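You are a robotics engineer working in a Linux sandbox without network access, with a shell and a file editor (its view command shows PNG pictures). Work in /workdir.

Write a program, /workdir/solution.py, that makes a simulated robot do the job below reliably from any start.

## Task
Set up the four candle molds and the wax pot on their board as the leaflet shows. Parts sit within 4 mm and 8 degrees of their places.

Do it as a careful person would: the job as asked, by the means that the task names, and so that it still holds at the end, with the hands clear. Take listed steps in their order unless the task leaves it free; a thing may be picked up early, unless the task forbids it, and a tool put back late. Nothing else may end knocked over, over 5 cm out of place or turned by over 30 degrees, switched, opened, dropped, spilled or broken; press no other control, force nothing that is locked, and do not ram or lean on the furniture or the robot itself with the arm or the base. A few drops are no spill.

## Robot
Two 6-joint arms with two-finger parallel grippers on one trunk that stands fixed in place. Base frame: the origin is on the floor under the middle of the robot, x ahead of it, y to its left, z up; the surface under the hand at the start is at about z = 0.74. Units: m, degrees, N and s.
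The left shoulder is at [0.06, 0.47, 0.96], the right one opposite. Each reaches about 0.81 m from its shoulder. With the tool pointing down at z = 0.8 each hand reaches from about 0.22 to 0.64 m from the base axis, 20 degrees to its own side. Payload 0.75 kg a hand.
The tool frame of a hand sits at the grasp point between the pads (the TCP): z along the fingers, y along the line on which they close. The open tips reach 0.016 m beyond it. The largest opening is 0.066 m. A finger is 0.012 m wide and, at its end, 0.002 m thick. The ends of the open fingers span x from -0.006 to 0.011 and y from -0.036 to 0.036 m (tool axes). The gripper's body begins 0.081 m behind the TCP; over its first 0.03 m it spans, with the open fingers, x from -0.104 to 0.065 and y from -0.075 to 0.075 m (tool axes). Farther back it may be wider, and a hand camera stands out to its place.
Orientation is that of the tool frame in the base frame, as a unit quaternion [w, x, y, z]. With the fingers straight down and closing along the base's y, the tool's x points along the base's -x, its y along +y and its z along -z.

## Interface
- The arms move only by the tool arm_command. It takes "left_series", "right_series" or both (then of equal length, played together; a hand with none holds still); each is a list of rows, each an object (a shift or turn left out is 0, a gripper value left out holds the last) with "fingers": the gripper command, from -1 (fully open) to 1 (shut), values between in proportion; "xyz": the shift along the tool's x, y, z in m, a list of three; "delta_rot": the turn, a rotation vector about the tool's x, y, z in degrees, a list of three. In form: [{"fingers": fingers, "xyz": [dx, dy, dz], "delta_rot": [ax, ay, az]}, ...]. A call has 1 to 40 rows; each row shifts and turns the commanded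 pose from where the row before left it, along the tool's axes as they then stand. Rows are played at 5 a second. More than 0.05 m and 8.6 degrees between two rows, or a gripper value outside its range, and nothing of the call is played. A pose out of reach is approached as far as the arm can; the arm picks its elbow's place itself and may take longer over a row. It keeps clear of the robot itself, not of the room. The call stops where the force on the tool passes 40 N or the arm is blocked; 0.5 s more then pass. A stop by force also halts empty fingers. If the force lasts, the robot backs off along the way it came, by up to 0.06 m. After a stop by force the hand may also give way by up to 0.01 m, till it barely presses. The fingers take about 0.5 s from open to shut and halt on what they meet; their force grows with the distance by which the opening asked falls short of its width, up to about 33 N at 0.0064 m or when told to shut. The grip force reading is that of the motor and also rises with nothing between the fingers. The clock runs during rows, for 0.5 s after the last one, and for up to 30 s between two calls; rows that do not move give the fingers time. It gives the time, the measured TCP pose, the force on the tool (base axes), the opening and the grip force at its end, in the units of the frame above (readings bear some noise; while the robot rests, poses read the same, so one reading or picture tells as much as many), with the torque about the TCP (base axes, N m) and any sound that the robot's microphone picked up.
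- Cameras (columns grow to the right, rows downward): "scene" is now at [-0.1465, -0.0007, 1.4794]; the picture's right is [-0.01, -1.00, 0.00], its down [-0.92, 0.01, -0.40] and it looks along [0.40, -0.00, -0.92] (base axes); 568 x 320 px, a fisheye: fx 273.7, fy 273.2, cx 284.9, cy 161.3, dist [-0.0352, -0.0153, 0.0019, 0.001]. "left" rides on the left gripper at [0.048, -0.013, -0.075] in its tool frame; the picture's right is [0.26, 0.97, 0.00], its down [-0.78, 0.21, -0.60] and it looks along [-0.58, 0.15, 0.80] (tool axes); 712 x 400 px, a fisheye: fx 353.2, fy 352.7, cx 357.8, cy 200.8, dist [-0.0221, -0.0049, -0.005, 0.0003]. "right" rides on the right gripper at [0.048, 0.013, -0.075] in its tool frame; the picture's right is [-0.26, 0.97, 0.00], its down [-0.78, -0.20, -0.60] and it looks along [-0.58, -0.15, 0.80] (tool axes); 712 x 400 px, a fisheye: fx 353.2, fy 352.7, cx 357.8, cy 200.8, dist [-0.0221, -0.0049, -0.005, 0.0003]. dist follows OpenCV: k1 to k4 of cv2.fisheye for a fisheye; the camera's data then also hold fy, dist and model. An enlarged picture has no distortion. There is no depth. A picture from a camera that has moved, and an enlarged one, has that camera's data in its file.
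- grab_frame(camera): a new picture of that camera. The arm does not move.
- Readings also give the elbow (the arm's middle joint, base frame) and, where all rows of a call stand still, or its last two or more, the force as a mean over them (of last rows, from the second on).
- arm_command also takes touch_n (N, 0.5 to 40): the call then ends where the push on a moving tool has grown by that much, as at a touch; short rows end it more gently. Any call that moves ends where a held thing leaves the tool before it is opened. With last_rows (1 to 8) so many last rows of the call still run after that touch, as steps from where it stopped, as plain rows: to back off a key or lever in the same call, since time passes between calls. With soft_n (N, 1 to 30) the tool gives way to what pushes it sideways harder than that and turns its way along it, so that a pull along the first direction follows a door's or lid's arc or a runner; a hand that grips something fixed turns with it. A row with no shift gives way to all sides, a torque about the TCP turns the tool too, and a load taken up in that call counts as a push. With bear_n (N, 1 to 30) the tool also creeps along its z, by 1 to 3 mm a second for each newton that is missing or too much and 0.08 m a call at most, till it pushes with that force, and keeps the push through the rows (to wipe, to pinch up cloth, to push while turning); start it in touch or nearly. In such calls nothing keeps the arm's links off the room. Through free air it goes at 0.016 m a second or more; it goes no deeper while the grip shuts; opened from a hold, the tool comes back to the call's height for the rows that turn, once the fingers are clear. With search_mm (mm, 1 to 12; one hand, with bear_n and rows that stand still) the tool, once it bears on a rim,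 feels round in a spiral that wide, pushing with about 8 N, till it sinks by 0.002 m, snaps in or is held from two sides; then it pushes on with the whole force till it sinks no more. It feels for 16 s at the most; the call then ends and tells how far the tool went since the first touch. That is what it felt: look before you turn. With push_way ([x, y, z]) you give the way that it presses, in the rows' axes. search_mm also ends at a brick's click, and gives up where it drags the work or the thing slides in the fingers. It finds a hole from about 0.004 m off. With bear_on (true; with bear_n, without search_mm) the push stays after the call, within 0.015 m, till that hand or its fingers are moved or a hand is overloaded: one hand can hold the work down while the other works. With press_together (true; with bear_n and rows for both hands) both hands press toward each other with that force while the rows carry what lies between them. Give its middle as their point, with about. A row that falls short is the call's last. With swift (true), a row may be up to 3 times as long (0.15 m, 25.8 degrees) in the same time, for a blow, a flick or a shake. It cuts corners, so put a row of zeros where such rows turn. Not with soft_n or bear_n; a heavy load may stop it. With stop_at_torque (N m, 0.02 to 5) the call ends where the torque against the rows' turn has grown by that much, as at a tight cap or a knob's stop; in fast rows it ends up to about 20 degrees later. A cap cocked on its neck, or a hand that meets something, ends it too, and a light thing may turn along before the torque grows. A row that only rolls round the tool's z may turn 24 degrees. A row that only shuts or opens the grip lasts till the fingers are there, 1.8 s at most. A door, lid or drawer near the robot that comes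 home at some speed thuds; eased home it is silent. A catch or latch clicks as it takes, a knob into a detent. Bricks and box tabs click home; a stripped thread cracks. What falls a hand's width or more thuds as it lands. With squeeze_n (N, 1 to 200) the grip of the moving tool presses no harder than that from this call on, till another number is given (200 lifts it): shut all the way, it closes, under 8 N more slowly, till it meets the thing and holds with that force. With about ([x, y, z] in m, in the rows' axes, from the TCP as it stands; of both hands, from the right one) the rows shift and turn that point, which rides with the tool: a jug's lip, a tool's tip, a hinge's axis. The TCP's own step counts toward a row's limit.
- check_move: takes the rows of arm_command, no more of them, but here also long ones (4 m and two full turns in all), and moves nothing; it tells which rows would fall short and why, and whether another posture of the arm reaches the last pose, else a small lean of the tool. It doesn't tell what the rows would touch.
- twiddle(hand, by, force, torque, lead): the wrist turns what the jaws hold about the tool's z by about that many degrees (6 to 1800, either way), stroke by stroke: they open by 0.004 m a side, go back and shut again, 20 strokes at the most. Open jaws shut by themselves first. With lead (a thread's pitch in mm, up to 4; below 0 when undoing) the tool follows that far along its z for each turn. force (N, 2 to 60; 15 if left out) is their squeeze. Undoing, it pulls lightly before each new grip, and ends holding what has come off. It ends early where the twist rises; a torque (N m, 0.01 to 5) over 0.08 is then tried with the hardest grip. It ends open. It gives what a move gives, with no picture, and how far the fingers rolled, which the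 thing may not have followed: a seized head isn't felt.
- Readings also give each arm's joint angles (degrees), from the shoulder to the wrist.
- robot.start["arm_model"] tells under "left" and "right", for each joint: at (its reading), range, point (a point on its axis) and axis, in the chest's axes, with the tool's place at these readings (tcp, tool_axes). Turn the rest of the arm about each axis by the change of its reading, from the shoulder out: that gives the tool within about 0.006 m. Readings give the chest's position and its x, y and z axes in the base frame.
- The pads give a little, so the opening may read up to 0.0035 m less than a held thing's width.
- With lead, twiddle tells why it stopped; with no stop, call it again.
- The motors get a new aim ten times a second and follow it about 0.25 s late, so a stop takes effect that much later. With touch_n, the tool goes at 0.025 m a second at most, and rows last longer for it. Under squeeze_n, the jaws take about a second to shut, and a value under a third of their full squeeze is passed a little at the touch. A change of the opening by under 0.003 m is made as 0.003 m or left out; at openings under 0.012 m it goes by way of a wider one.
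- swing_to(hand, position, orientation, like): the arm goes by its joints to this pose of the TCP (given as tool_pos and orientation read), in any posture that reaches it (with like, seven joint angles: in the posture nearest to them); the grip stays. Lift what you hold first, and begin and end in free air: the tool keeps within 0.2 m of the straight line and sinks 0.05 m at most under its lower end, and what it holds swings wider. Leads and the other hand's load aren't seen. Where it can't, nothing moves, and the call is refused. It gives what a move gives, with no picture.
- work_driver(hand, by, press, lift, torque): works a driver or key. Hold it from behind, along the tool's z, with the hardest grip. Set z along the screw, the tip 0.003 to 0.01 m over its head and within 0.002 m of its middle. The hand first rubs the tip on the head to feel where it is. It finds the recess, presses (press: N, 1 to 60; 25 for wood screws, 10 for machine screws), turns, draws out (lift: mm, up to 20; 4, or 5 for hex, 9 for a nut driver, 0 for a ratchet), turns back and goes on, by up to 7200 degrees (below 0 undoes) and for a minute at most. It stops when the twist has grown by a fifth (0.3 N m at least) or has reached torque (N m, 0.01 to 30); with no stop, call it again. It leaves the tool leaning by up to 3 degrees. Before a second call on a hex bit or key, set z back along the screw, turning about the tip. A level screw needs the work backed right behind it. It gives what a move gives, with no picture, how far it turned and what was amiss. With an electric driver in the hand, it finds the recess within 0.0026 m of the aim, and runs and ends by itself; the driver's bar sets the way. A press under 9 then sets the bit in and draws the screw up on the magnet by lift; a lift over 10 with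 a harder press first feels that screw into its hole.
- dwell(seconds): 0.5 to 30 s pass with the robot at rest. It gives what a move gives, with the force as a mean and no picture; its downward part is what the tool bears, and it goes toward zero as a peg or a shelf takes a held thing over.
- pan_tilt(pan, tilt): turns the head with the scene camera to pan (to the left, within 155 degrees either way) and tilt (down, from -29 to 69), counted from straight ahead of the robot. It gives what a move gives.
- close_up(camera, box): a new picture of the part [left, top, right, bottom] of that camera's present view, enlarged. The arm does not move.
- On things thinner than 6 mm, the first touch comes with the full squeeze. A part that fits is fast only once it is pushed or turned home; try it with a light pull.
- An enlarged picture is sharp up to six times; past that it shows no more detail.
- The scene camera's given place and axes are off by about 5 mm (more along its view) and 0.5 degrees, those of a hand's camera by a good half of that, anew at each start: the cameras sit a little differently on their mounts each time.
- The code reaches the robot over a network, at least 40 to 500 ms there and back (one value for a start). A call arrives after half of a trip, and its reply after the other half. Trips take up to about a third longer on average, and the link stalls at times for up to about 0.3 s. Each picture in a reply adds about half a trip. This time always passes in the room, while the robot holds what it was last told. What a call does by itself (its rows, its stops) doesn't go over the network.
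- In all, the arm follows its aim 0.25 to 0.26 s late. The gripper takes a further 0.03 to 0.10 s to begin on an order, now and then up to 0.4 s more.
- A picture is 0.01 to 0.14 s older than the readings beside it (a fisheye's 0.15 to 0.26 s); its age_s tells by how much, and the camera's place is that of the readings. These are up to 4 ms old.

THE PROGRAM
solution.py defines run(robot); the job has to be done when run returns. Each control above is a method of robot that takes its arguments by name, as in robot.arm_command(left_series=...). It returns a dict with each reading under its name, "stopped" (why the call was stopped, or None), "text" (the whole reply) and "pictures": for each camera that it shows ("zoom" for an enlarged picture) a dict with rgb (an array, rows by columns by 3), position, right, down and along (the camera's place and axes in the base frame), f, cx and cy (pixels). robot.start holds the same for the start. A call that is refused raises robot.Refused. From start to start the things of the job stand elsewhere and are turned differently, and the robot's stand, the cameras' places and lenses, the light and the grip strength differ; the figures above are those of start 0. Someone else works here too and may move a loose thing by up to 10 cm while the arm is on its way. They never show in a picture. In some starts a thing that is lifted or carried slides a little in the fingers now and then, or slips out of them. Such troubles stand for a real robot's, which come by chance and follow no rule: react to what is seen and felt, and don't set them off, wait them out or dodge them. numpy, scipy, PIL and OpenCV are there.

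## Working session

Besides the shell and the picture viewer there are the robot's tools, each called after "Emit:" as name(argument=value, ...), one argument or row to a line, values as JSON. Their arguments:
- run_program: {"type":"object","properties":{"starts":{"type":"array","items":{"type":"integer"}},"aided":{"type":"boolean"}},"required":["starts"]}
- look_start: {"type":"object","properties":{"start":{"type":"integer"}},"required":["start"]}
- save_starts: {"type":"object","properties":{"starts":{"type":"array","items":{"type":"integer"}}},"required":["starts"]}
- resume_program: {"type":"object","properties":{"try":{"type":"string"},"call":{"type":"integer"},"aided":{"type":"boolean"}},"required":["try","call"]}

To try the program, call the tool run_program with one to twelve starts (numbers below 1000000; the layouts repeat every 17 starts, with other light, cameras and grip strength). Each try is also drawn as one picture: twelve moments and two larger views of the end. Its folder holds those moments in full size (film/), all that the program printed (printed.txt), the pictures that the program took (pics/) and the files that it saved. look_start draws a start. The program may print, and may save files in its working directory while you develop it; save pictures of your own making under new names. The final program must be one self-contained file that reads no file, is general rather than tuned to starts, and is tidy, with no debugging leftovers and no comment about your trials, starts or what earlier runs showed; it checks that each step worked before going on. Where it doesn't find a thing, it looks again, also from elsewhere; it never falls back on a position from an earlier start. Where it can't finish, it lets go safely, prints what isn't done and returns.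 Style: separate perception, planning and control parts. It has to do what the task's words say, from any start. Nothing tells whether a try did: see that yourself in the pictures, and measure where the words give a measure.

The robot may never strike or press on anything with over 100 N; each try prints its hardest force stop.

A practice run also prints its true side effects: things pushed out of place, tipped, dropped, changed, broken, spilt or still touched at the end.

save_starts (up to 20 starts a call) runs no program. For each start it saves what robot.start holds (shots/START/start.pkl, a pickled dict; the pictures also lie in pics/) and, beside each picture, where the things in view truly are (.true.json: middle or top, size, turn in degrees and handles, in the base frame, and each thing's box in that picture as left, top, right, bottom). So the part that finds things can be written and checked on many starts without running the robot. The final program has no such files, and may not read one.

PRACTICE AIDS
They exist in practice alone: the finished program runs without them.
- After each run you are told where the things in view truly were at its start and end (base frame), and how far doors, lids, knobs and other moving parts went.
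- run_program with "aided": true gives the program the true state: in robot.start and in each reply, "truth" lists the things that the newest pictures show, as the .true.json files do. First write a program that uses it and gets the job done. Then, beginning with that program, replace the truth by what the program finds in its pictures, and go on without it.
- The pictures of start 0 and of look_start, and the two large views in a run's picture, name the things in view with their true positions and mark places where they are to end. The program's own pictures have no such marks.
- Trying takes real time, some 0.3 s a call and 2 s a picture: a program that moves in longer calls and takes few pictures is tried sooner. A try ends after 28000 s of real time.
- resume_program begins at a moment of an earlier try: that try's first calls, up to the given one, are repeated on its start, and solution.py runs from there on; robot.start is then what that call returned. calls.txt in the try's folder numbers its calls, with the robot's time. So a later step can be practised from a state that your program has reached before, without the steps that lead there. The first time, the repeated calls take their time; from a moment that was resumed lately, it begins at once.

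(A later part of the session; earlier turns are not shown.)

```bash
cd /workdir; cat src/30_view.py src/31_search.py
```

```text
# ======================================================================================================================
# Perception: pictures, and fitting models to them
# ======================================================================================================================


class View:
    """An enlarged picture, which has no distortion."""

    def __init__(self, picture):
        self.rgb = cv2.GaussianBlur(picture["rgb"].astype(np.float32), (0, 0), 0.9)
        self.size = np.array(self.rgb.shape[1::-1])
        self.focal, self.centre = float(picture["f"]), np.array([picture["cx"], picture["cy"]], np.float32)
        self.read_pose = camera_pose(picture)
        self.white = white_of(picture["rgb"])
        self.masks, self.fields = {}, {}

    def project(self, points):
        return points[..., :2] / np.maximum(points[..., 2:], 1e-4) * self.focal + self.centre

    def normals(self, points, tangents):
        """Unit normals in the picture of edges that are given in the camera's frame."""
        along = tangents[..., :2] * points[..., 2:] - points[..., :2] * tangents[..., 2:]
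        return unit(np.stack([along[..., 1], -along[..., 0]], axis=-1))

    def contains(self, points, border=4):
        pixels = self.project(points)
        return (points[..., 2] > 0.01) & ((pixels > border) & (pixels < self.size - 1 - border)).all(axis=-1)

    def mask(self, colour):
        """Which pixels have one of the COLOURS."""
        if colour not in self.masks:
            if "hsv" not in self.masks:
                self.masks["hsv"] = cv2.split(cv2.cvtColor(self.rgb / self.white / 255, cv2.COLOR_RGB2HSV))
            hue, saturation, value = self.masks["hsv"]
            hues, saturations = COLOURS[colour]
            self.masks[colour] = (((hue - hues[0]) % 360 <= hues[1] - hues[0]) & (value > 0.06)
                                  & (saturation >= saturations[0]) & (saturation <= saturations[1])).astype(np.uint8)
        return self.masks[colour]

    def near(self, colour):
        """1 on and just beside pixels of the colour, else 0."""
        if colour is None:
            return np.ones(self.rgb.shape[:2], np.float32)
        return cv2.dilate(self.mask(colour), np.ones((7, 7), np.uint8)).astype(np.float32)

    def edge_field(self, colour, blur):
        """Edge directions as doubled angles, weighted by contrast and blurred; at half the picture's size."""
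        blur = max(0.6, round(blur) / 2)
        if (colour, blur) not in self.fields:
            small = cv2.resize(self.rgb, None, fx=0.5, fy=0.5, interpolation=cv2.INTER_AREA)
            dx, dy = (cv2.Sobel(small, cv2.CV_32F, *order) / 8 for order in ((1, 0), (0, 1)))
            xx, yy, xy = (dx * dx).sum(axis=2), (dy * dy).sum(axis=2), (dx * dy).sum(axis=2)
            weight = self.near(colour)[::2, ::2] / (xx + yy + 8.0 ** 2) * max(1.0, blur)
            self.fields = {(colour, blur): cv2.GaussianBlur(np.dstack([xx - yy, 2 * xy]) * weight[..., None], (0, 0), blur)}
        return self.fields[colour, blur]

    def agreement(self, points, tangents, poses, colour, blur):
        """How well the picture's edges agree with a thing's, for each of many poses of it in the camera's frame."""
        every, edge_field, scores = len(points) // 150 + 1, self.edge_field(colour, blur), []
        points, tangents = (np.c_[array, np.full(len(array), last)][::every].T.astype(np.float32)
                            for array, last in ((points, 1), (tangents, 0)))
        lens = np.c_[np.diag([self.focal / 2, self.focal / 2, 0])[:, :2], np.r_[(self.centre - 0.5) / 2, 1]]
        for chunk in np.array_split(poses, len(poses) // 300 + 1):
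            rows = np.ascontiguousarray((lens @ chunk[:, :3]).transpose(1, 0, 2), np.float32).reshape(-1, 4)
            (x, y, depth), (dx, dy, dz) = ((rows @ array).reshape(3, len(chunk), -1) for array in (points, tangents))
            depth = np.maximum(depth, 1e-4)
            x, y = x / depth, y / depth
            dx, dy = dx - x * dz, dy - y * dz
            found = cv2.remap(edge_field, x, y, cv2.INTER_LINEAR)
            xx, yy = dx * dx, dy * dy
            scores.append(((found[..., 0] * (yy - xx) - found[..., 1] * 2 * dx * dy) / (xx + yy + 1e-6)).mean(axis=1))
        return np.concatenate(scores)

    def edges_across(self, pixels, normals, reach, colour):
        """Offsets and weights of the strongest edges on lines of the given reach through the pixels."""
        offsets = np.arange(-reach - 2, reach + 3)
        lines = pixels[:, None] + offsets[None, :, None] * normals[:, None]
        sideways = (normals[:, ::-1] * (1, -1))[:, None]
        profile = np.mean([sample(self.rgb, lines + k * sideways) for k in (-2.5, 0, 2.5)], axis=0)
        slope = np.linalg.norm(profile[:, 2:] - profile[:, :-2], axis=2) / 2
        before, here, after = slope[:, :-2], slope[:, 1:-1], slope[:, 2:]
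        strength = np.where((here > before) & (here >= after) & (here > 1.3), here, 0)
        strength = strength * sample(self.near(colour), lines[:, 2:-2])
        exact = offsets[2:-2] + np.clip(0.5 * (before - after) / np.minimum(before - 2 * here + after, -1e-6), -1, 1)
        best = np.argsort(-strength, axis=1)[:, :5]
        strength = np.take_along_axis(strength, best, axis=1)
        return np.take_along_axis(exact, best, axis=1), strength / (strength + 4.0)


def camera_pose(picture):
    axes = Rotation.from_matrix(np.column_stack([picture["right"], picture["down"], picture["along"]]))
    return pose(picture["position"], axes.as_matrix())


def sample(image, pixels):
    return cv2.remap(image, pixels.astype(np.float32), None, cv2.INTER_LINEAR, borderMode=cv2.BORDER_REPLICATE)


def white_of(rgb):
    """The colour cast of a picture, from its greyish pixels."""
    pixels = rgb[::4, ::4].reshape(-1, 3).astype(np.float32) + 1
    grey = pixels[(pixels.min(axis=1) > 0.8 * pixels.max(axis=1)) & (pixels.min(axis=1) > 70)]
    return np.median(grey / grey.mean(axis=1, keepdims=True), axis=0) if len(grey) > 200 else np.ones(3, np.float32)


class Lens:
    """The fisheye of one camera, for choosing the part of its view to enlarge."""

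    def __init__(self, picture):
        self.matrix = np.array([[picture["f"], 0, picture["cx"]], [0, picture["fy"], picture["cy"]], [0, 0, 1]], float)
        self.distortion, self.size = np.array(picture["dist"], float), np.array(picture["rgb"].shape[1::-1])

    def project(self, points):
        flat = points[:, :2] / np.maximum(points[:, 2:], 0.01)
        return cv2.fisheye.distortPoints(flat[None], self.matrix, self.distortion)[0]

    def contains(self, points):
        pixels = self.project(points)
        return ((pixels > 5) & (pixels < self.size - 5)).all(axis=1)

    def box_round(self, points, margin):
        """A square within the picture round points in the camera's frame, with a margin in pixels."""
        pixels = np.clip(self.project(points), 0, self.size)
        side = int(np.clip(np.ptp(pixels, axis=0).max() + 2 * margin, self.size[0] / 5, self.size[1]))
        left, top = np.clip((pixels.min(axis=0) + pixels.max(axis=0) - side) / 2, 0, self.size - side).astype(int)
        return [int(left), int(top), int(left) + side, int(top) + side]


@dataclass(eq=False)
class Body:
    """A camera or a thing."""
    pose: np.ndarray
    shape: Shape = None


class Rider:
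    """Something that keeps its place on another body."""

    def __init__(self, carrier, place, shape):
        self.carrier, self.place, self.shape = carrier, place, shape

    @property
    def pose(self):
        return self.carrier.pose @ self.place


class Doubt:
    """How far a body may be from its present pose: standard deviations along and about the axes of a pivot."""

    def __init__(self, body, pivot, deviations):
        self.hinge, self.pivot, self.deviations = inverse(body.pose) @ pivot, pivot, deviations

    def rows(self, body):
        """Weighted equations that draw the body back to where it was."""
        return (step_transfer(self.hinge) / self.deviations[:, None],
                step_between(body.pose @ self.hinge, self.pivot) / self.deviations)


def sliding(thing, shift, turn, tilt=0.05):
    """The doubt about a thing that may have slid by millimetres, and turned or tilted by degrees, where it stands."""
    return Doubt(thing, pose(thing.pose[:3, 3]), spread((shift, shift, 0.2), (tilt, tilt, turn)))


class Sighting:
    """The edges of one thing in one picture."""

    def __init__(self, view, camera, thing, blockers=()):
        self.view, self.camera, self.thing, self.blockers = view, camera, thing, blockers
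        self.pick_edges()

    def relative(self):
        return inverse(self.camera.pose) @ self.thing.pose

    def pick_edges(self, most=420):
        """Takes the model's edge points that should be visible from where the camera is thought to be."""
        relative = self.relative()
        points, tangents = self.thing.shape.edges(inverse(relative)[:3, 3])
        seen = carry(relative, points)
        end_on = np.abs((unit(seen) * (tangents @ relative[:3, :3].T)).sum(axis=1)) > 0.995
        keep = np.flatnonzero(self.view.contains(seen) & ~end_on)
        for other in self.blockers:
            if other is not self.thing and len(keep):
                into_other = inverse(other.pose)
                there = carry(into_other @ self.thing.pose, points[keep])
                keep = keep[~other.shape.hides(carry(into_other, self.camera.pose[:3, 3]), there, 0.6 * MM)]
        self.in_sight = len(keep) / max(1, (~end_on).sum())
        keep = keep[::len(keep) // most + 1]
        self.points, self.tangents = points[keep], tangents[keep]

    def scale(self):
        """Pixels to the metre at the thing."""
        return self.view.focal / np.median(carry(self.relative(), self.points)[:, 2])

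    def sweep(self, pivot, ranges, stride):
        """The motion of the thing, within ranges along and about the pivot's axes, that best matches the picture."""
        if len(self.points) < 12:
            return np.eye(4)
        points = carry(inverse(pivot) @ self.thing.pose, self.points)
        levers = np.array([np.linalg.norm(np.delete(points, axis, axis=1), axis=1).mean() for axis in range(3)])
        motions = pivot @ grid_of_steps(ranges, np.r_[[stride] * 3, stride / (levers + MM)]) @ inverse(pivot)
        poses = inverse(self.camera.pose) @ motions @ self.thing.pose
        scores = self.view.agreement(self.points, self.tangents, poses, self.thing.shape.colour, stride * self.scale())
        return motions[scores.argmax()]

    def agreement(self):
        if len(self.points) < 12:
            return 0.0
        return self.view.agreement(self.points, self.tangents, self.relative()[None], self.thing.shape.colour, 1)[0]

    def measure(self, reach):
        """Looks for edges within reach (in pixels) of where the model's edges fall."""
        relative = self.relative()
        seen = carry(relative, self.points)
        self.pixels = self.view.project(seen)
        self.normals = self.view.normals(seen, self.tangents @ relative[:3, :3].T)
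        self.offsets, self.weights = self.view.edges_across(self.pixels, self.normals, reach, self.thing.shape.colour)

    def misfit(self, tolerance):
        """For each model point the way to its likeliest edge, in pixels, and how far that match is trusted."""
        moved = ((self.view.project(carry(self.relative(), self.points)) - self.pixels) * self.normals).sum(axis=1)
        gaps = self.offsets - moved[:, None]
        trust = self.weights / (1 + (gaps / tolerance) ** 2) ** 2
        best = trust.argmax(axis=1)[:, None]
        return np.take_along_axis(gaps, best, axis=1)[:, 0], np.take_along_axis(trust, best, axis=1)[:, 0]

    def slopes(self):
        """How the edges move, in pixels, with a step of the camera and with a step of the thing."""
        relative = self.relative()
        seen = carry(relative, self.points)
        pull = np.c_[self.normals, -(self.normals * seen[:, :2]).sum(axis=1) / seen[:, 2]] * self.view.focal
        pull /= seen[:, 2:]
        local = pull @ relative[:3, :3]
        return -np.c_[pull, np.cross(seen, pull)], np.c_[local, np.cross(self.points, local)]

    def support(self):
        """The share of the model's visible edge points that lie on an edge of the picture."""
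        self.pick_edges()
        if len(self.points) < 12:
            return 0.0
        self.measure(4)
        limit = max(1.2, 0.3 * MM * self.scale())
        return float(((np.abs(self.offsets) < limit) & (self.weights > 0.3)).any(axis=1).mean())

    def merit(self):
        """How surely the thing is there, from 0 to 1. It counts against it where it is hidden."""
        return (self.support() + self.agreement()) / 2 * (1 + self.in_sight) / 2


def fit(sightings, doubts, reaches=(1.5 * MM, 0.7 * MM, 0.4 * MM)):
    """Moves the doubted bodies so that the models' edges meet those in the pictures; gives each one's covariance."""
    place = {body: slice(6 * i, 6 * i + 6) for i, body in enumerate(doubts)}
    for reach in reaches:
        for sighting in sightings:
            sighting.pick_edges()
        pixels = {sighting: max(1.5, reach * sighting.scale()) for sighting in sightings if len(sighting.points) >= 6}
        for sighting in pixels:
            sighting.measure(int(1.5 * pixels[sighting]) + 2)
        for tightness in (1.0, 0.8, 0.65, 0.5):
            rows, gaps = [], []
            for body, doubt in doubts.items():
                rows.append(np.zeros((6, 6 * len(doubts))))
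                rows[-1][:, place[body]], gap = doubt.rows(body)
                gaps.append(gap)
            for sighting in pixels:
                gap, trust = sighting.misfit(max(1.0, tightness * pixels[sighting]))
                weight = np.sqrt(trust) / max(1.5, 0.4 * MM * sighting.scale())
                rows.append(np.zeros((len(gap), 6 * len(doubts))))
                gaps.append(gap * weight)
                for body, slope in zip((sighting.camera, sighting.thing), sighting.slopes()):
                    if body in place:
                        rows[-1][:, place[body]] = slope * weight[:, None]
            rows = np.vstack(rows)
            covariance = np.linalg.inv(rows.T @ rows)
            step = covariance @ rows.T @ np.concatenate(gaps)
            for body in doubts:
                body.pose = nudged(body.pose, step[place[body]])
    return {body: covariance[place[body], place[body]] for body in doubts}


def step_transfer(relative):
    """Turns a small step of a frame into the step of another frame that rides on it at the relative pose."""
    back = relative[:3, :3].T
    lever = np.cross(relative[:3, 3], np.eye(3))
    return np.block([[back, back @ lever], [np.zeros((3, 3)), back]])


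def grid_of_steps(ranges, strides):
    """Poses for all steps (x, y, z and turns about them) on a grid within the ranges."""
    axes = [np.arange(-(count := int(r / s + 0.5)), count + 1) * s for r, s in zip(ranges, strides)]
    steps = np.stack(np.meshgrid(*axes, indexing="ij"), axis=-1).reshape(-1, 6)
    poses = np.tile(np.eye(4), (len(steps), 1, 1))
    poses[:, :3, :3] = Rotation.from_rotvec(steps[:, 3:]).as_matrix()
    poses[:, :3, 3] = steps[:, :3]
    return poses
# ======================================================================================================================
# Perception: searching the table
# ======================================================================================================================

TABLE_LOW, TABLE_HIGH = np.array([0.2, -0.7]), np.array([0.85, 0.7])


class Thing:
    def __init__(self, kind, where):
        self.kind, self.shape, self.pose = kind, kind.shape, where

    def middle(self):
        return carry(self.pose, self.shape.middle)

    def corners(self):
        return carry(self.pose, self.shape.corners)

    def skin(self):
        return carry(self.pose, self.shape.skin)

    def distance(self, points):
        return self.shape.distance(carry(inverse(self.pose), points))

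    def overlaps(self, other):
        return np.linalg.norm(self.middle() - other.middle()) < 24 * MM or other.distance(self.skin()).min() < -1.5 * MM


def likely_spots(view, camera, shape, stride, known):
    """Points on the table that are free of known things and where the picture has the shape's colour nearby."""
    spots = np.stack(np.meshgrid(*map(np.arange, TABLE_LOW, TABLE_HIGH, (stride, stride))), axis=-1).reshape(-1, 2)
    spots = np.c_[spots, np.full(len(spots), TABLE_Z + min(shape.size[2] / 2, 12 * MM))]
    seen = carry(inverse(camera.pose), spots)
    keep, radius = view.contains(seen), shape.size[:2].min() / 2
    if shape.colour:
        to_colour = cv2.distanceTransform(1 - cv2.medianBlur(view.mask(shape.colour), 3), cv2.DIST_L2, 3)
        x, y = np.clip(view.project(seen), 0, view.size - 1).astype(int).T
        keep &= to_colour[y, x] * seen[:, 2] / view.focal < 0.7 * radius + stride
    spots = spots[keep]
    for other in known:
        spots = spots[other.distance(spots) > min(0.7 * radius, 12 * MM)]
    return spots[:, :2]


def rough_poses(view, camera, kind, rest, stride, known):
    """Poses of a thing, resting as given, on a grid over the table, and their agreement with the picture."""
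    shape, poses, scores = kind.shape, [np.zeros((0, 4, 4))], [np.zeros(0)]
    spots, into_camera = likely_spots(view, camera, shape, stride, known), inverse(camera.pose)
    cells, cell_of = np.unique((spots / (50 * stride)).round(), axis=0, return_inverse=True)
    folds = kind.folds if lean_of(rest) < 0.1 else 1
    turns = int(4 * shape.size.max() / 2 / stride / folds) if folds else 1
    for cell in range(len(cells)):
        here = spots[cell_of.ravel() == cell]
        blur = 0.7 * stride * view.focal / np.linalg.norm(np.r_[here.mean(axis=0), TABLE_Z] - camera.pose[:3, 3])
        for yaw in np.arange(turns) * 2 * np.pi / turns / max(folds, 1):
            typical = upright(*here.mean(axis=0), TABLE_Z, yaw) @ rest
            tried = np.tile(typical, (len(here), 1, 1))
            tried[:, :2, 3] += here - here.mean(axis=0)
            edges = shape.edges(carry(inverse(typical), camera.pose[:3, 3]), 150)
            agreement = view.agreement(*edges, into_camera @ tried, shape.colour, blur)
            best = np.argsort(-agreement)[:30]
            poses.append(tried[best])
            scores.append(agreement[best])
    return np.vstack(poses), np.concatenate(scores)


def turn_handle(view, camera, pot):
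    """Turns a pot about its axis to where its handle is seen."""
    def seen(turned):
        handle = Sighting(view, camera, Body(turned, HANDLE), [Body(turned, POT_BODY)])
        return (handle.support() - 0.3) * len(handle.points)

    pot.pose = max((nudged(pot.pose, (0, 0, 0, 0, 0, turn * DEG)) for turn in range(0, 360, 4)), key=seen)


def search(views, camera, kind, count, known, rests=(np.eye(4),)):
    """Up to count things of a kind that rest on the table apart from the known ones, each with its merit."""
    stride, guesses, found = np.clip(kind.shape.size.max() / 22, 3 * MM, 12 * MM), [], []
    for view, rest in itertools.product(views, rests):
        poses, scores = rough_poses(view, camera, kind, rest, stride, known)
        for _ in range(2 * count + 3 if len(scores) else 0):
            best = poses[scores.argmax()]
            guesses.append((scores.max(), view, Thing(kind, best)))
            turned = np.abs(poses[:, :3, :3] - best[:3, :3]).max(axis=(1, 2)) > 0.5
            scores[(np.linalg.norm(poses[:, :3, 3] - best[:3, 3], axis=1) < 4 * stride) & ~turned] = 0
    for _, view, thing in sorted(guesses, key=lambda guess: -guess[0])[:3 * count + 4]:
        sighting = Sighting(view, camera, thing, known)
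        fit([sighting], {thing: sliding(thing, 2 * stride / MM, 10)}, (stride, 0.6 * stride, 0.4 * stride))
        found.append((sighting.merit(), sighting))
    chosen = {}
    for merit, sighting in sorted(found, key=lambda pair: -pair[0]):
        thing = sighting.thing
        if len(chosen) < count and not any(thing.overlaps(other) for other in [*known, *chosen]):
            if kind is POT:
                turn_handle(sighting.view, camera, thing)
                fit([sighting], {thing: sliding(thing, 1, 5)})
            chosen[thing] = merit
    return chosen
```

```bash
cd /workdir; cat src/32_eyes.py src/40_kin.py
```

```text
# ======================================================================================================================
# Perception: keeping track of the scene
# ======================================================================================================================

INVENTORY = {RACK: 1, BLOCK: 1, POT: 1, SEAL: 1, COLLAR: 1, BRIDGE: 1, SHORT_PIN: 3, BAR: 3, MOLD: 3}
STRIPS = ((0.16, 0.66), (-0.28, 0.32), (-0.64, -0.14))


class Trouble(Exception):
    """A step didn't work."""


class Scene:
    """What is known of the things on the table."""

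    def __init__(self):
        self.board, self.others, self.placed = None, [], {}

    def things(self):
        return [self.board, *self.placed.values(), *self.others]

    def loose(self, kind):
        return [thing for thing in self.others if thing.kind is kind]

    def seat(self, place):
        return self.board.pose @ place.seat

    def cloud(self, without=None):
        return np.vstack([thing.skin() for thing in self.things() if thing is not without])


class Eyes:
    """Takes pictures and brings the scene and the arms' calibrations up to date with them."""

    def __init__(self, link, scene):
        self.link, self.scene, self.head = link, scene, None
        self.lenses = {name: Lens(picture) for name, picture in link.readings["pictures"].items()}

    def view(self, name, camera, points, margin):
        box = self.lenses[name].box_round(carry(inverse(camera.pose), points), margin)
        return View(self.link.call("close_up", camera=name, box=box)["pictures"]["zoom"])

    def survey(self):
        """Finds, from the head, the board and everything that isn't in its place yet."""
        if self.head is None:
            self.link.call("pan_tilt", pan=0, tilt=50)
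            self.head = Body(camera_pose(self.link.call("grab_frame", camera="scene")["pictures"]["scene"]))
        views = [self.view("scene", self.head, np.array(list(itertools.product((0.24, 0.78), ys, (0.74, 0.8)))), 0)
                 for ys in STRIPS]
        self.find_board(views)
        scene = self.scene
        scene.others = [self.find_leaflet(views[1])]
        for kind, count in INVENTORY.items():
            count -= sum(part.kind is kind for part in scene.placed.values())
            found = search(views, self.head, kind, count, scene.things()) if count else {}
            scene.others += [thing for thing, merit in found.items() if merit > 0.3]
            if kind is RACK or kind is BLOCK:
                scene.others += self.find_in_holder(views, scene.others[-1])

    def find_board(self, views):
        scene = self.scene
        board = next(iter(search(views[1:2], self.head, BOARD, 1, [])))
        doubts = {board: sliding(board, 20, 5)}
        if scene.board is None:
            doubts[self.head] = Doubt(self.head, self.head.pose, spread((4, 4, 7), 0.5))
        fit([Sighting(view, self.head, board) for view in views], doubts, (4 * MM, 2 * MM, 1 * MM))
        if scene.board is None:
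            scene.board = board

    def find_leaflet(self, view):
        leaflet = Thing(LEAFLET, upright(0.76, 0, TABLE_Z))
        sighting = Sighting(view, self.head, leaflet)
        leaflet.pose = sighting.sweep(leaflet.pose, spread((160, 250, 0), (0, 0, 30)), 10 * MM) @ leaflet.pose
        fit([sighting], {leaflet: sliding(leaflet, 20, 5)}, (10 * MM, 5 * MM, 3 * MM))
        return leaflet

    def find_in_holder(self, views, holder):
        """The panels that stand in the rack, or the long pin in its block."""
        slots, kinds = (RACK_SLOTS, (WIDE_PANEL, NARROW_PANEL)) if holder.kind is RACK else ((0,), (LONG_PIN,))
        found = []
        for y in slots:
            merits = {}
            for kind in kinds:
                part = Thing(kind, holder.pose @ pose((0, y * MM, 4 * MM)))
                sightings = [Sighting(view, self.head, part, [holder, *found]) for view in views]
                fit(sightings, {part: sliding(part, 2, 1, 1)}, (3 * MM, 2 * MM, 1 * MM))
                merits[part] = max(sighting.merit() for sighting in sightings)
            found.append(max(merits, key=merits.get))
        return found

    def find_mount(self, arm):
        """Measures where the hand's camera sits, from how it sees the open fingers."""
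        camera, fingers = Body(arm.mount), Body(np.eye(4), finger_edges(WIDEST))
        sighting = Sighting(self.view(arm.side, camera, fingers.shape.points[::8] * (1, 0.5, 1), 200), camera, fingers)
        doubts = {camera: Doubt(camera, camera.pose, spread(3, 0.3))}
        camera.pose = inverse(sighting.sweep(np.eye(4), spread(9, 0), 1 * MM)) @ camera.pose
        fit([sighting], doubts, (1 * MM, 0.5 * MM, 0.3 * MM))
        if sighting.support() < 0.8:
            raise Trouble(f"the {arm.side} camera doesn't see its fingers")
        arm.mount = camera.pose

    def hand_view(self, arm, points, margin):
        """The hand's camera, its picture of the points, and all that may hide something in it."""
        camera, tool = Body(arm.tool() @ arm.mount), inverse(arm.mount)
        blockers = [thing for thing in self.scene.things() if thing is not arm.load]
        blockers.append(Rider(camera, tool, fingers_shape(round(arm.width(), 3))))
        return camera, self.view(arm.side, camera, points, margin), blockers

    def calibrate(self, arm):
        """Learns from a look at the board how far the arm's readings are off; tells whether the board was seen."""
        board = self.scene.board
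        camera, view, blockers = self.hand_view(arm, carry(board.pose, board.shape.points[::20]), 200)
        sighting = Sighting(view, camera, board, blockers)
        doubt = arm.calibration.deviations(arm.angles())
        turn = np.clip(3 * np.linalg.norm(doubt[3:]) / DEG, 2.5, 9)
        for about_camera, ranges, stride in ((True, spread(0, turn), 3 * MM), (False, spread((9, 9, 12), (2, 2, 1)), 3 * MM),
                                             (False, spread((3, 3, 4), 0.7), 1 * MM)):
            pivot = camera.pose if about_camera else pose(carry(board.pose, sighting.points.mean(axis=0)))
            camera.pose = inverse(sighting.sweep(pivot, ranges, stride)) @ camera.pose
            sighting.pick_edges()
        covariance = fit([sighting], {camera: Doubt(camera, camera.pose, spread(15, 4))},
                         (3 * MM, 2 * MM, 1.2 * MM, 0.7 * MM, 0.4 * MM))[camera]
        seen = sighting.support() > 0.7
        if seen:
            to_tool = step_transfer(inverse(arm.mount))
            arm.calibration.learn(arm.angles(), camera.pose @ inverse(arm.mount), to_tool @ covariance @ to_tool.T)
        return seen

    def find_part(self, arm, part, tilt):
        """Finds a part near its known pose, from the hand that is to take it."""
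        camera, view, blockers = self.hand_view(arm, part.corners(), 60)
        sighting = Sighting(view, camera, part, blockers)
        doubts = {camera: Doubt(camera, arm.tool(), spread(1.5, 0.3)), part: sliding(part, 8, 8, tilt)}
        turn = 9 if part.kind.folds else 0
        for ranges, stride in ((spread((14, 14, 4), (0, 0, turn)), 2 * MM), (spread((2, 2, 3), (0, 0, turn / 3)), 0.7 * MM)):
            part.pose = sighting.sweep(pose(part.pose[:3, 3]), ranges, stride) @ part.pose
            sighting.pick_edges()
        fit([sighting], doubts)
        if sighting.support() < 0.4:
            raise Trouble(f"the {part.kind.name} isn't where it was")
        arm.correct(camera.pose @ inverse(arm.mount))

    def find_load(self, arm, camera, view, blockers):
        """Finds how the part sits in the fingers."""
        load, tips = arm.load, arm.tool() @ pose(FINGER_TIP)
        sighting = Sighting(view, camera, load, blockers[-1:])
        doubts = {load: Doubt(load, tips, spread((2, 0.4, 2), (1.5, 4, 1.5)))}
        for ranges, stride in ((spread((4, 0, 6), (3, 9, 0)), 1.5 * MM), (spread((1.5, 0.6, 1.5), (1.5, 2, 2)), 0.6 * MM)):
            load.pose = sighting.sweep(tips, ranges, stride) @ load.pose
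            sighting.pick_edges()
        fit([sighting], doubts, (1 * MM, 0.6 * MM, 0.35 * MM))
        if sighting.support() < 0.35:
            raise Trouble(f"the {load.kind.name} isn't in the hand")
        arm.hold = inverse(arm.tool()) @ load.pose

    def check_load(self, arm):
        self.find_load(arm, *self.hand_view(arm, arm.load.corners(), 50))

    def watch(self, arm, spot, parts):
        """Finds where the hand and its load are beside the board, and how some parts stand on it, round a spot."""
        points = np.vstack([spot + np.array(list(itertools.product((-0.05, 0.05), (-0.05, 0.05), (0,)))),
                            *(part.corners() for part in [*parts, arm.load] if part)])
        camera, view, blockers = self.hand_view(arm, points, 25)
        if arm.load:
            self.find_load(arm, camera, view, blockers)
            blockers.append(Rider(camera, inverse(arm.mount) @ arm.hold, arm.load.shape))
        sightings = [Sighting(view, camera, thing, blockers) for thing in (self.scene.board, *parts)]
        doubts = {camera: Doubt(camera, arm.tool(), spread(1.5, 0.25)), **{part: sliding(part, 1, 2, 1) for part in parts}}
        camera.pose = inverse(sightings[0].sweep(pose(spot), spread((4, 4, 3), (0, 0, 0.5)), 0.8 * MM)) @ camera.pose
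        fit(sightings, doubts, (1.2 * MM, 0.7 * MM, 0.4 * MM))
        if sightings[0].support() < 0.4:
            raise Trouble("the board isn't where it was")
        arm.correct(camera.pose @ inverse(arm.mount))
        return [sighting.support() for sighting in sightings[1:]]
# ======================================================================================================================
# Kinematics
# ======================================================================================================================


def tool_pose(reply, side):
    w, x, y, z = reply[side + "_orientation"]
    return pose(reply[side + "_tool_pos"], Rotation.from_quat([x, y, z, w]).as_matrix())


class Chain:
    """The joints of one arm. Angles are in radians and leave out the joint that is locked."""

    def __init__(self, start, side):
        model = start["arm_model"][side]
        chest = pose(start["chest position"], np.array(start["chest axes"]).T)
        self.moving = [i for i, (low, high) in enumerate(model["range"]) if high > low]
        self.rest = np.array(model["at"])[self.moving] * DEG
        self.low, self.high = np.array(model["range"])[self.moving].T * DEG
        self.points = carry(chest, np.array(model["point"])[self.moving])
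        self.axes = unit(np.array(model["axis"])[self.moving] @ chest[:3, :3].T)
        self.tool = chest @ pose(model["tcp"], Rotation.from_matrix(np.array(model["tool_axes"]).T).as_matrix())
        self.measure_links()

    def links(self, angles):
        """The tool's pose, and the joints' points and axes, at these angles."""
        frame, points, axes = np.eye(4), np.empty((6, 3)), np.empty((6, 3))
        for i, (point, axis, change) in enumerate(zip(self.points, self.axes, angles - self.rest)):
            points[i], axes[i] = frame[:3, :3] @ point + frame[:3, 3], frame[:3, :3] @ axis
            turn = rotation(axis * change)
            frame = frame @ pose(point - turn @ point, turn)
        return frame @ self.tool, points, axes

    def forward(self, angles):
        return self.links(angles)[0]

    def jacobian(self, angles):
        """The tool's pose, and how it shifts and turns in the base's axes with each joint."""
        tool, points, axes = self.links(angles)
        return tool, np.hstack([np.cross(axes, tool[:3, 3] - points), axes]).T

    def measure_links(self):
        """Finds the measures that the closed-form inverse needs, from the posture with a level forearm."""
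        tool, points, axes = self.links(np.array([0, 0, 90, 0, 90, 0]) * DEG)
        self.shoulder, self.upper_arm = points[1], (points[2] - points[1])[[0, 2]]
        self.forearm, self.hand = np.linalg.norm(points[4] - points[2]), np.linalg.norm(tool[:3, 3] - points[4])
        self.signs = np.sign(axes[np.arange(6), [2, 1, 1, 0, 1, 2]]) * (1, 1, 1, 1, 1, -1)

    def solve(self, tools):
        """Joint angles, with the elbow up and the wrist bent down, for one or many poses; NaN if out of reach."""
        wrist = tools[..., :3, 3] - self.hand * tools[..., :3, 2] - self.shoulder
        out, up = np.hypot(wrist[..., 0], wrist[..., 1]), wrist[..., 2]
        span, upper = np.hypot(out, up), np.linalg.norm(self.upper_arm)
        opening = (upper ** 2 + span ** 2 - self.forearm ** 2) / (2 * upper * span)
        rise = np.arctan2(up, out) + np.arccos(np.where(np.abs(opening) < 1, opening, np.nan))
        pan = np.arctan2(wrist[..., 1], wrist[..., 0])
        lift = np.arctan2(self.upper_arm[1], self.upper_arm[0]) - rise
        pitch = np.arctan2(upper * np.sin(rise) - up, out - upper * np.cos(rise))
        along = np.stack([np.cos(pan) * np.cos(pitch), np.sin(pan) * np.cos(pitch), -np.sin(pitch)], axis=-1)
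        side = np.stack([-np.sin(pan), np.cos(pan), 0 * pan], axis=-1)
        seen = np.stack([along, side, np.cross(along, side)], axis=-2) @ tools[..., :3, :3]
        roll = np.arctan2(seen[..., 1, 2], -seen[..., 2, 2])
        bend = np.arccos(np.clip(seen[..., 0, 2], -1, 1))
        spin = np.arctan2(seen[..., 0, 1], -seen[..., 0, 0])
        return np.stack([pan, lift, pitch - lift + np.pi / 2, roll, bend, spin], axis=-1) * self.signs

    def weight_torques(self, angles):
        """The torque of the arm's own weight about each joint."""
        tool, points, axes = self.links(angles)
        ends = np.vstack([points[1:], tool[:3, 3]])
        centres = ends[:-1] + np.array([0.75, 0.5, 0.5, 0.4, 0.0])[:, None] * np.diff(ends, axis=0)
        centres[-1] = carry(tool, (-0.005, 0, -0.115))
        forces = np.outer((0.8, 0.32, 0.41, 0.12, 0.6), (0, 0, -9.81))
        return np.array([axes[i] @ np.cross(centres - points[i], forces)[max(0, i - 1):].sum(axis=0) for i in range(6)])


class Calibration:
    """Where a hand truly is at given joint readings, as learned from pictures.

    The readings are taken to be off by a shift of the base, an offset of each joint and a small step of the tool.
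    """
    DEVIATIONS = np.r_[[8 * MM] * 3, [2 * DEG] * 6, spread(0.7, 0.3)]
    UNEXPLAINED = np.diag(spread(0.5, 0.12) ** 2)

    def __init__(self, chain):
        self.chain, self.errors, self.samples = chain, np.zeros(15), []
        self.covariance = np.diag(self.DEVIATIONS ** 2)

    def forward(self, angles):
        return shifted(nudged(self.chain.forward(angles + self.errors[3:9]), self.errors[9:]), self.errors[:3])

    def solve(self, tools):
        step = inverse(nudged(np.eye(4), self.errors[9:]))
        return self.chain.solve(pose(-self.errors[:3]) @ tools @ step) - self.errors[3:9]

    def slopes(self, angles):
        """How the tool steps with each of the errors."""
        tool, jacobian = self.chain.jacobian(angles + self.errors[3:9])
        into_tool = np.kron(np.eye(2), tool[:3, :3].T)
        return np.c_[into_tool[:, :3], into_tool @ jacobian, np.eye(6)]

    def deviations(self, angles):
        """How far the tool may be from where it is reckoned to be."""
        slopes = self.slopes(angles)
        return np.sqrt(np.diag(slopes @ self.covariance @ slopes.T + self.UNEXPLAINED))

    def learn(self, angles, seen, covariance):
        """Takes in that the tool was seen at a pose while its joints read these angles."""
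        self.samples.append((angles, seen, np.linalg.inv(covariance + self.UNEXPLAINED)))
        for _ in range(3):
            known, pull = np.diag(self.DEVIATIONS ** -2.0), -self.errors * self.DEVIATIONS ** -2.0
            for angles, seen, weight in self.samples:
                slopes = self.slopes(angles)
                known = known + slopes.T @ weight @ slopes
                pull = pull + slopes.T @ weight @ step_between(self.forward(angles), seen)
            self.covariance = np.linalg.inv(known)
            self.errors = self.errors + self.covariance @ pull
```

```bash
cd /workdir; cat src/50_plan.py
```

```text
# ======================================================================================================================
# Planning
# ======================================================================================================================

STAND_OFF = 40 * MM
HOVER = 14 * MM
LIFT = 35 * MM


def backed(tool, distance):
    return tool @ pose((0, 0, -distance))


def posture_cost(angles):
    """How awkward postures are; infinite where they are out of reach or too near a limit."""
    _, lift, elbow, roll, bend, spin = np.moveaxis(angles / DEG, -1, 0)
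    allowed = ((np.abs(lift) < 67) & (elbow > 21) & (elbow < 160) & (np.abs(roll) < 130) & (bend > 25) & (bend < 120)
               & (np.abs(spin) < 165))
    strains = ((45 - elbow) / 12, (elbow - 130) / 15, (bend - 100) / 10, (50 - bend) / 12, np.abs(roll) / 60,
               (np.abs(spin) - 110) / 35)
    return np.where(allowed, sum(np.maximum(strain, 0) ** 2 for strain in strains), np.inf)


def clearance(tool, width, cloud):
    """How far a hand stays from the points of a cloud; below zero if it would touch them or the table."""
    hand = hand_shape(round(width, 3))
    if carry(tool, hand.corners)[:, 2].min() < TABLE_Z:
        return -1.0
    points = carry(inverse(tool), cloud)
    points = points[(np.abs(points - (-0.02, 0, -0.11)) < (0.13, 0.12, 0.17)).all(axis=1)]
    return hand.distance(points).min(initial=0.04)


def blind_cost(kind, grip):
    """How badly the hand's camera sees the foot of a part that is held so."""
    x, _, z = inverse(grip.tool)[:3, 3] - (0.048, 0, -0.075)
    angle = np.arctan2(-x, z) / DEG
    return (max(0, 10 - angle) / 4) ** 2 + (max(0, angle - 24) / 6) ** 2 * (kind.shape.size[2] > 0.06)


@dataclass(eq=False)
class Stance:
    """An arm that holds a part at a pose with a grip."""
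    arm: "Arm"
    grip: Grip
    where: np.ndarray
    cost: float

    def tool(self):
        return self.where @ self.grip.tool


@dataclass(eq=False)
class Plan:
    """How a part is taken and put down; with a meeting, which stances pass it from hand to hand in between."""
    take: Stance
    put: Stance
    meeting: tuple = ()
    arrives: bool = True


class Stances:
    """The ways in which an arm can hold a part at a pose, or one that looks alike, and lift it by some height."""

    def __init__(self, arm, kind, where, lift, cloud, extras=0.0):
        self.arm, self.kind, self.cloud, self.poses, self.lift, self.best = arm, kind, cloud, kind.alike(where), lift, {}
        tools = self.poses[None] @ np.array([grip.tool for grip in kind.grips])[:, None]
        costs = [posture_cost(arm.calibration.solve(at)) for at in (tools, raised(tools, lift), backed(tools, STAND_OFF))]
        leans = np.arccos(np.clip(-tools[..., 2, 2], -1, 1))
        self.costs = np.mean(costs, axis=0) + (leans / (25 * DEG)) ** 2 + np.reshape(extras, (-1, 1))
        self.bounds = self.costs.min(axis=1)

    def with_grip(self, index):
        """The best stance with one of the kind's grips that keeps the hand clear of other things."""
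        if index not in self.best:
            grip = self.kind.grips[index]
            best = Stance(self.arm, grip, None, np.inf)
            for i in np.argsort(self.costs[index]):
                if self.costs[index, i] >= best.cost:
                    break
                tool = self.poses[i] @ grip.tool
                gap = min(clearance(tool, grip.opening, self.cloud),
                          clearance(backed(tool, STAND_OFF), grip.opening, self.cloud) - 6 * MM)
                cost = self.costs[index, i] + (max(0, 12 * MM - gap) / (4 * MM)) ** 2
                if gap > 1.5 * MM and cost < best.cost:
                    best = Stance(self.arm, grip, self.poses[i], cost)
            self.best[index] = best
        return self.best[index]

    def all(self):
        return sorted((stance for stance in map(self.with_grip, range(len(self.bounds))) if stance.cost < np.inf),
                      key=lambda stance: stance.cost + stance.grip.cost)


def same_grip(takes, puts):
    """The cheapest cost and pair of stances of one arm that share a grip."""
    best = np.inf, None, None
    bounds = takes.bounds + puts.bounds + [grip.cost for grip in takes.kind.grips]
    for index in np.argsort(bounds):
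        if bounds[index] >= best[0]:
            break
        take, put = takes.with_grip(index), puts.with_grip(index)
        best = min(best, (take.cost + put.cost + take.grip.cost, take, put), key=lambda option: option[0])
    return best


class Planner:
    def __init__(self, scene, arms):
        self.scene, self.arms = scene, arms

    def next_place(self, places):
        """The open place of the leaflet's earliest unfinished step that lies farthest off, or None."""
        still_open = [place for place in places if place not in self.scene.placed]
        return max((place for place in still_open if place.kind is still_open[0].kind),
                   key=lambda place: round(self.scene.seat(place)[0, 3] / 0.03), default=None)

    def part_for(self, place, places):
        """Of the loose parts of a kind, the one that stands as far left among them as the place among the open ones."""
        parts = sorted(self.scene.loose(place.kind), key=lambda part: part.pose[1, 3])
        if not parts:
            raise Trouble(f"no {place.kind.name} is to be seen")
        others = [other for other in places if other.kind is place.kind and other not in self.scene.placed]
        rank = sum(self.scene.seat(other)[1, 3] < self.scene.seat(place)[1, 3] - 0.01 for other in others)
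        return parts[min(rank, len(parts) - 1)]

    def plan(self, part, place):
        kind, cloud = part.kind, self.scene.cloud(without=part)
        blind = [blind_cost(kind, grip) for grip in kind.grips]
        takes = [Stances(arm, kind, part.pose, LIFT, cloud) for arm in self.arms]
        puts = [Stances(arm, kind, self.scene.seat(place), max(place.gates) + HOVER, cloud, blind) for arm in self.arms]
        cost, take, put = min(map(same_grip, takes, puts), key=lambda option: option[0])
        options = [(cost, Plan(take, put))]
        if cost > 14:
            options.append(self.by_table(part, takes, puts, cloud) if kind.stands else self.by_air(kind, takes, puts))
        cost, plan = min(options, key=lambda option: option[0])
        if cost == np.inf:
            raise Trouble(f"no hand can bring the {kind.name} to its place")
        return plan

    def by_table(self, part, takes, puts, cloud):
        """The cost of moving a part by way of a free spot on the table, and the plan for getting it there."""
        kind, best = part.kind, (np.inf, None)
        standing = np.array([thing.pose[:2, 3] for thing in self.scene.things()] + self.scene.vacated)
        table = ConvexHull(standing).equations
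        spots = np.array(list(itertools.product(np.arange(0.26, 0.7, 0.015), np.arange(-0.2, 0.21, 0.015))))
        spots = spots[(spots @ table[:, :2].T + table[:, 2] < 0).all(axis=1)]
        room = KDTree(cloud[:, :2]).query(spots)[0] - np.linalg.norm(kind.shape.corners[:, :2], axis=1).max()
        awkward = sum(np.linalg.norm(spots - arm.chain.shoulder[:2], axis=1) ** 2 for arm in self.arms)
        awkward = np.where(room > 8 * MM, awkward + 3 * np.maximum(0, 0.03 - room), np.inf)
        for _ in range(6):
            if awkward.min(initial=np.inf) == np.inf:
                break
            spot = spots[awkward.argmin()]
            awkward[np.linalg.norm(spots - spot, axis=1) < 0.05] = np.inf
            for yaw in np.arange(0, 360 / kind.folds, 30) * DEG if kind.folds else (0,):
                there = [Stances(arm, kind, upright(*spot, TABLE_Z, yaw), LIFT, cloud) for arm in self.arms]
                cost, take, put = min(map(same_grip, takes, there), key=lambda option: option[0])
                cost += 6 + min(same_grip(*pair)[0] for pair in zip(there, puts)) if cost < best[0] else np.inf
                if cost < best[0]:
                    best = cost, Plan(take, put, arrives=False)
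        return best

    def by_air(self, kind, takes, puts):
        """The cost and plan of passing a part from one hand to the other."""
        pairs = [(take.cost + take.grip.cost + put.cost + put.grip.cost + 10, take, put)
                 for first, second in zip(takes, puts[::-1]) for take, put in itertools.product(first.all(), second.all())]
        best = np.inf, None
        for cost, take, put in sorted(pairs, key=lambda pair: pair[0]):
            if cost >= best[0]:
                break
            for turn in kind.alike(np.eye(4))[::1 if kind.folds else 4]:
                if hands_apart(take.grip, put.grip, turn):
                    extra, where = meeting_pose(take, put, turn)
                    if cost + extra < best[0]:
                        meeting = Stance(take.arm, take.grip, where, 0), Stance(put.arm, put.grip, where @ turn, 0)
                        best = cost + extra, Plan(take, put, meeting)
        return best

    def route(self, arm, goal, others=()):
        """The sections of a path in joint angles to the goal's, as low as it can be while it clears all things."""
        start = arm.angles()
        cloud = np.vstack([self.scene.cloud(without=arm.load), *others])
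        lowest = min(arm.tool(angles)[2, 3] for angles in (start, goal))
        best = -np.inf, None
        for level in lowest + np.arange(0, 0.3, 0.03):
            up, down = climb(arm, start, level), climb(arm, goal, level)
            across = np.linspace(up[-1], down[-1], int(np.abs(down[-1] - up[-1]).max() / (2 * DEG)) + 2)
            gap = np.inf
            for angles in across:
                gap = min(gap, loaded_clearance(arm, angles, cloud))
                if gap <= best[0]:
                    break
            if gap > best[0]:
                best = gap, (up[1:], across[1:], down[-2::-1])
            if gap > 22 * MM:
                break
        return best[1]

    def calibration_posture(self, arm, tried):
        """A posture for seeing the board from well above it, about which the arm's calibration knows least."""
        board, cloud, options = self.scene.board, self.scene.cloud(), []
        for along, yaw, tilt, roll, height in itertools.product((-0.14, 0, 0.12), range(-135, 136, 45), (-25, 0, 25),
                                                                (-20, 0, 20), (0.17, 0.22)):
            tool = pose(turn=(0, 0, yaw * DEG)) @ DOWN @ pose(turn=(roll * DEG, tilt * DEG, 0))
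            sight = tool[:3, :3] @ (-0.3, 0, 0.95)
            eye = carry(board.pose, (along, 0, BOARD_TOP * MM)) + sight * height / sight[2]
            tool[:3, 3] = eye - tool[:3, :3] @ arm.mount[:3, 3]
            angles = arm.calibration.solve(tool)
            if posture_cost(angles) < 3 and all(np.abs(angles - other).max() > 10 * DEG for other in tried):
                doubt = np.linalg.norm(arm.calibration.deviations(angles) / spread(1, 0.3))
                options.append((doubt if tried else -abs(tilt) - abs(roll) - abs(yaw) / 3 + 1000 * height, angles))
        for _, angles in sorted(options, key=lambda option: -option[0]):
            if clearance(raised(arm.tool(angles), -20 * MM), WIDEST, cloud) > 30 * MM:
                return angles
        raise Trouble(f"the {arm.side} hand can't get a view of the board")


def hands_apart(giving, taking, turn):
    """Whether two hands have room on a part, the taker's grip being turned about the part's axis."""
    relative = inverse(giving.tool) @ turn @ taking.tool
    giver, taker = hand_shape(round(giving.opening, 3)), hand_shape(round(taking.opening, 3))
    return (relative[2, 2] < np.cos(45 * DEG) and giver.distance(carry(relative, taker.skin)).min() > 7 * MM
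            and taker.distance(carry(inverse(relative), giver.skin)).min() > 7 * MM)


MEETING_POSES = np.array([pose((x, y, z), (0, 0, yaw * DEG)) @ pose(turn=(0, tilt * DEG, 0)) for x, y, z, yaw, tilt in
                          itertools.product((0.33, 0.4), (-0.08, 0, 0.08), (0.9,), range(0, 360, 20), (-20, 0, 20))])


def meeting_pose(take, put, turn):
    """The cost and pose of a part in the air at which both arms hold it most easily, each from its own side."""
    costs, sides = 0, 0
    for arm, grip in ((take.arm, take.grip.tool), (put.arm, turn @ put.grip.tool)):
        tools = MEETING_POSES @ grip
        costs = costs + sum(posture_cost(arm.calibration.solve(at)) for at in (tools, backed(tools, 2 * STAND_OFF))) / 2
        sides = sides + backed(tools, arm.chain.hand)[:, 1, 3] * np.sign(arm.chain.shoulder[1])
    costs = np.where(sides > 0.15, costs, np.inf) + (1 - MEETING_POSES[:, 2, 2]) * 10
    return costs.min(), MEETING_POSES[costs.argmin()]


def climb(arm, angles, level):
    """Joint angles on the way up to a height of the tool: straight up as far as the arm reaches, then by its shoulder."""
    tool, path = arm.tool(angles), [angles]
    rise = max(0.0, level - tool[2, 3])
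    for height in np.linspace(0, rise, int(np.ceil(rise / 0.02 - 1e-6)) + 1)[1:]:
        straight = arm.angles_for(raised(tool, height))
        if posture_cost(straight) == np.inf:
            swing = (level - arm.tool(path[-1])[2, 3]) / np.linalg.norm(tool[:2, 3] - arm.chain.shoulder[:2])
            return np.array(path + [path[-1] - (0, swing, 0, 0, 0, 0)])
        path.append(straight)


def loaded_clearance(arm, angles, cloud):
    """How far the hand and its load stay from the points of a cloud and from the table."""
    tool = arm.tool(angles)
    gap = min(clearance(tool, max(arm.width(), arm.opening), cloud), tool[2, 3] - TABLE_Z - 0.02)
    if arm.load:
        load = Thing(arm.load.kind, tool @ arm.hold)
        near = cloud[(np.abs(cloud - load.middle()) < 0.1).all(axis=1)]
        gap = min(gap, load.distance(near).min(initial=1), load.corners()[:, 2].min() - TABLE_Z)
    return gap
```

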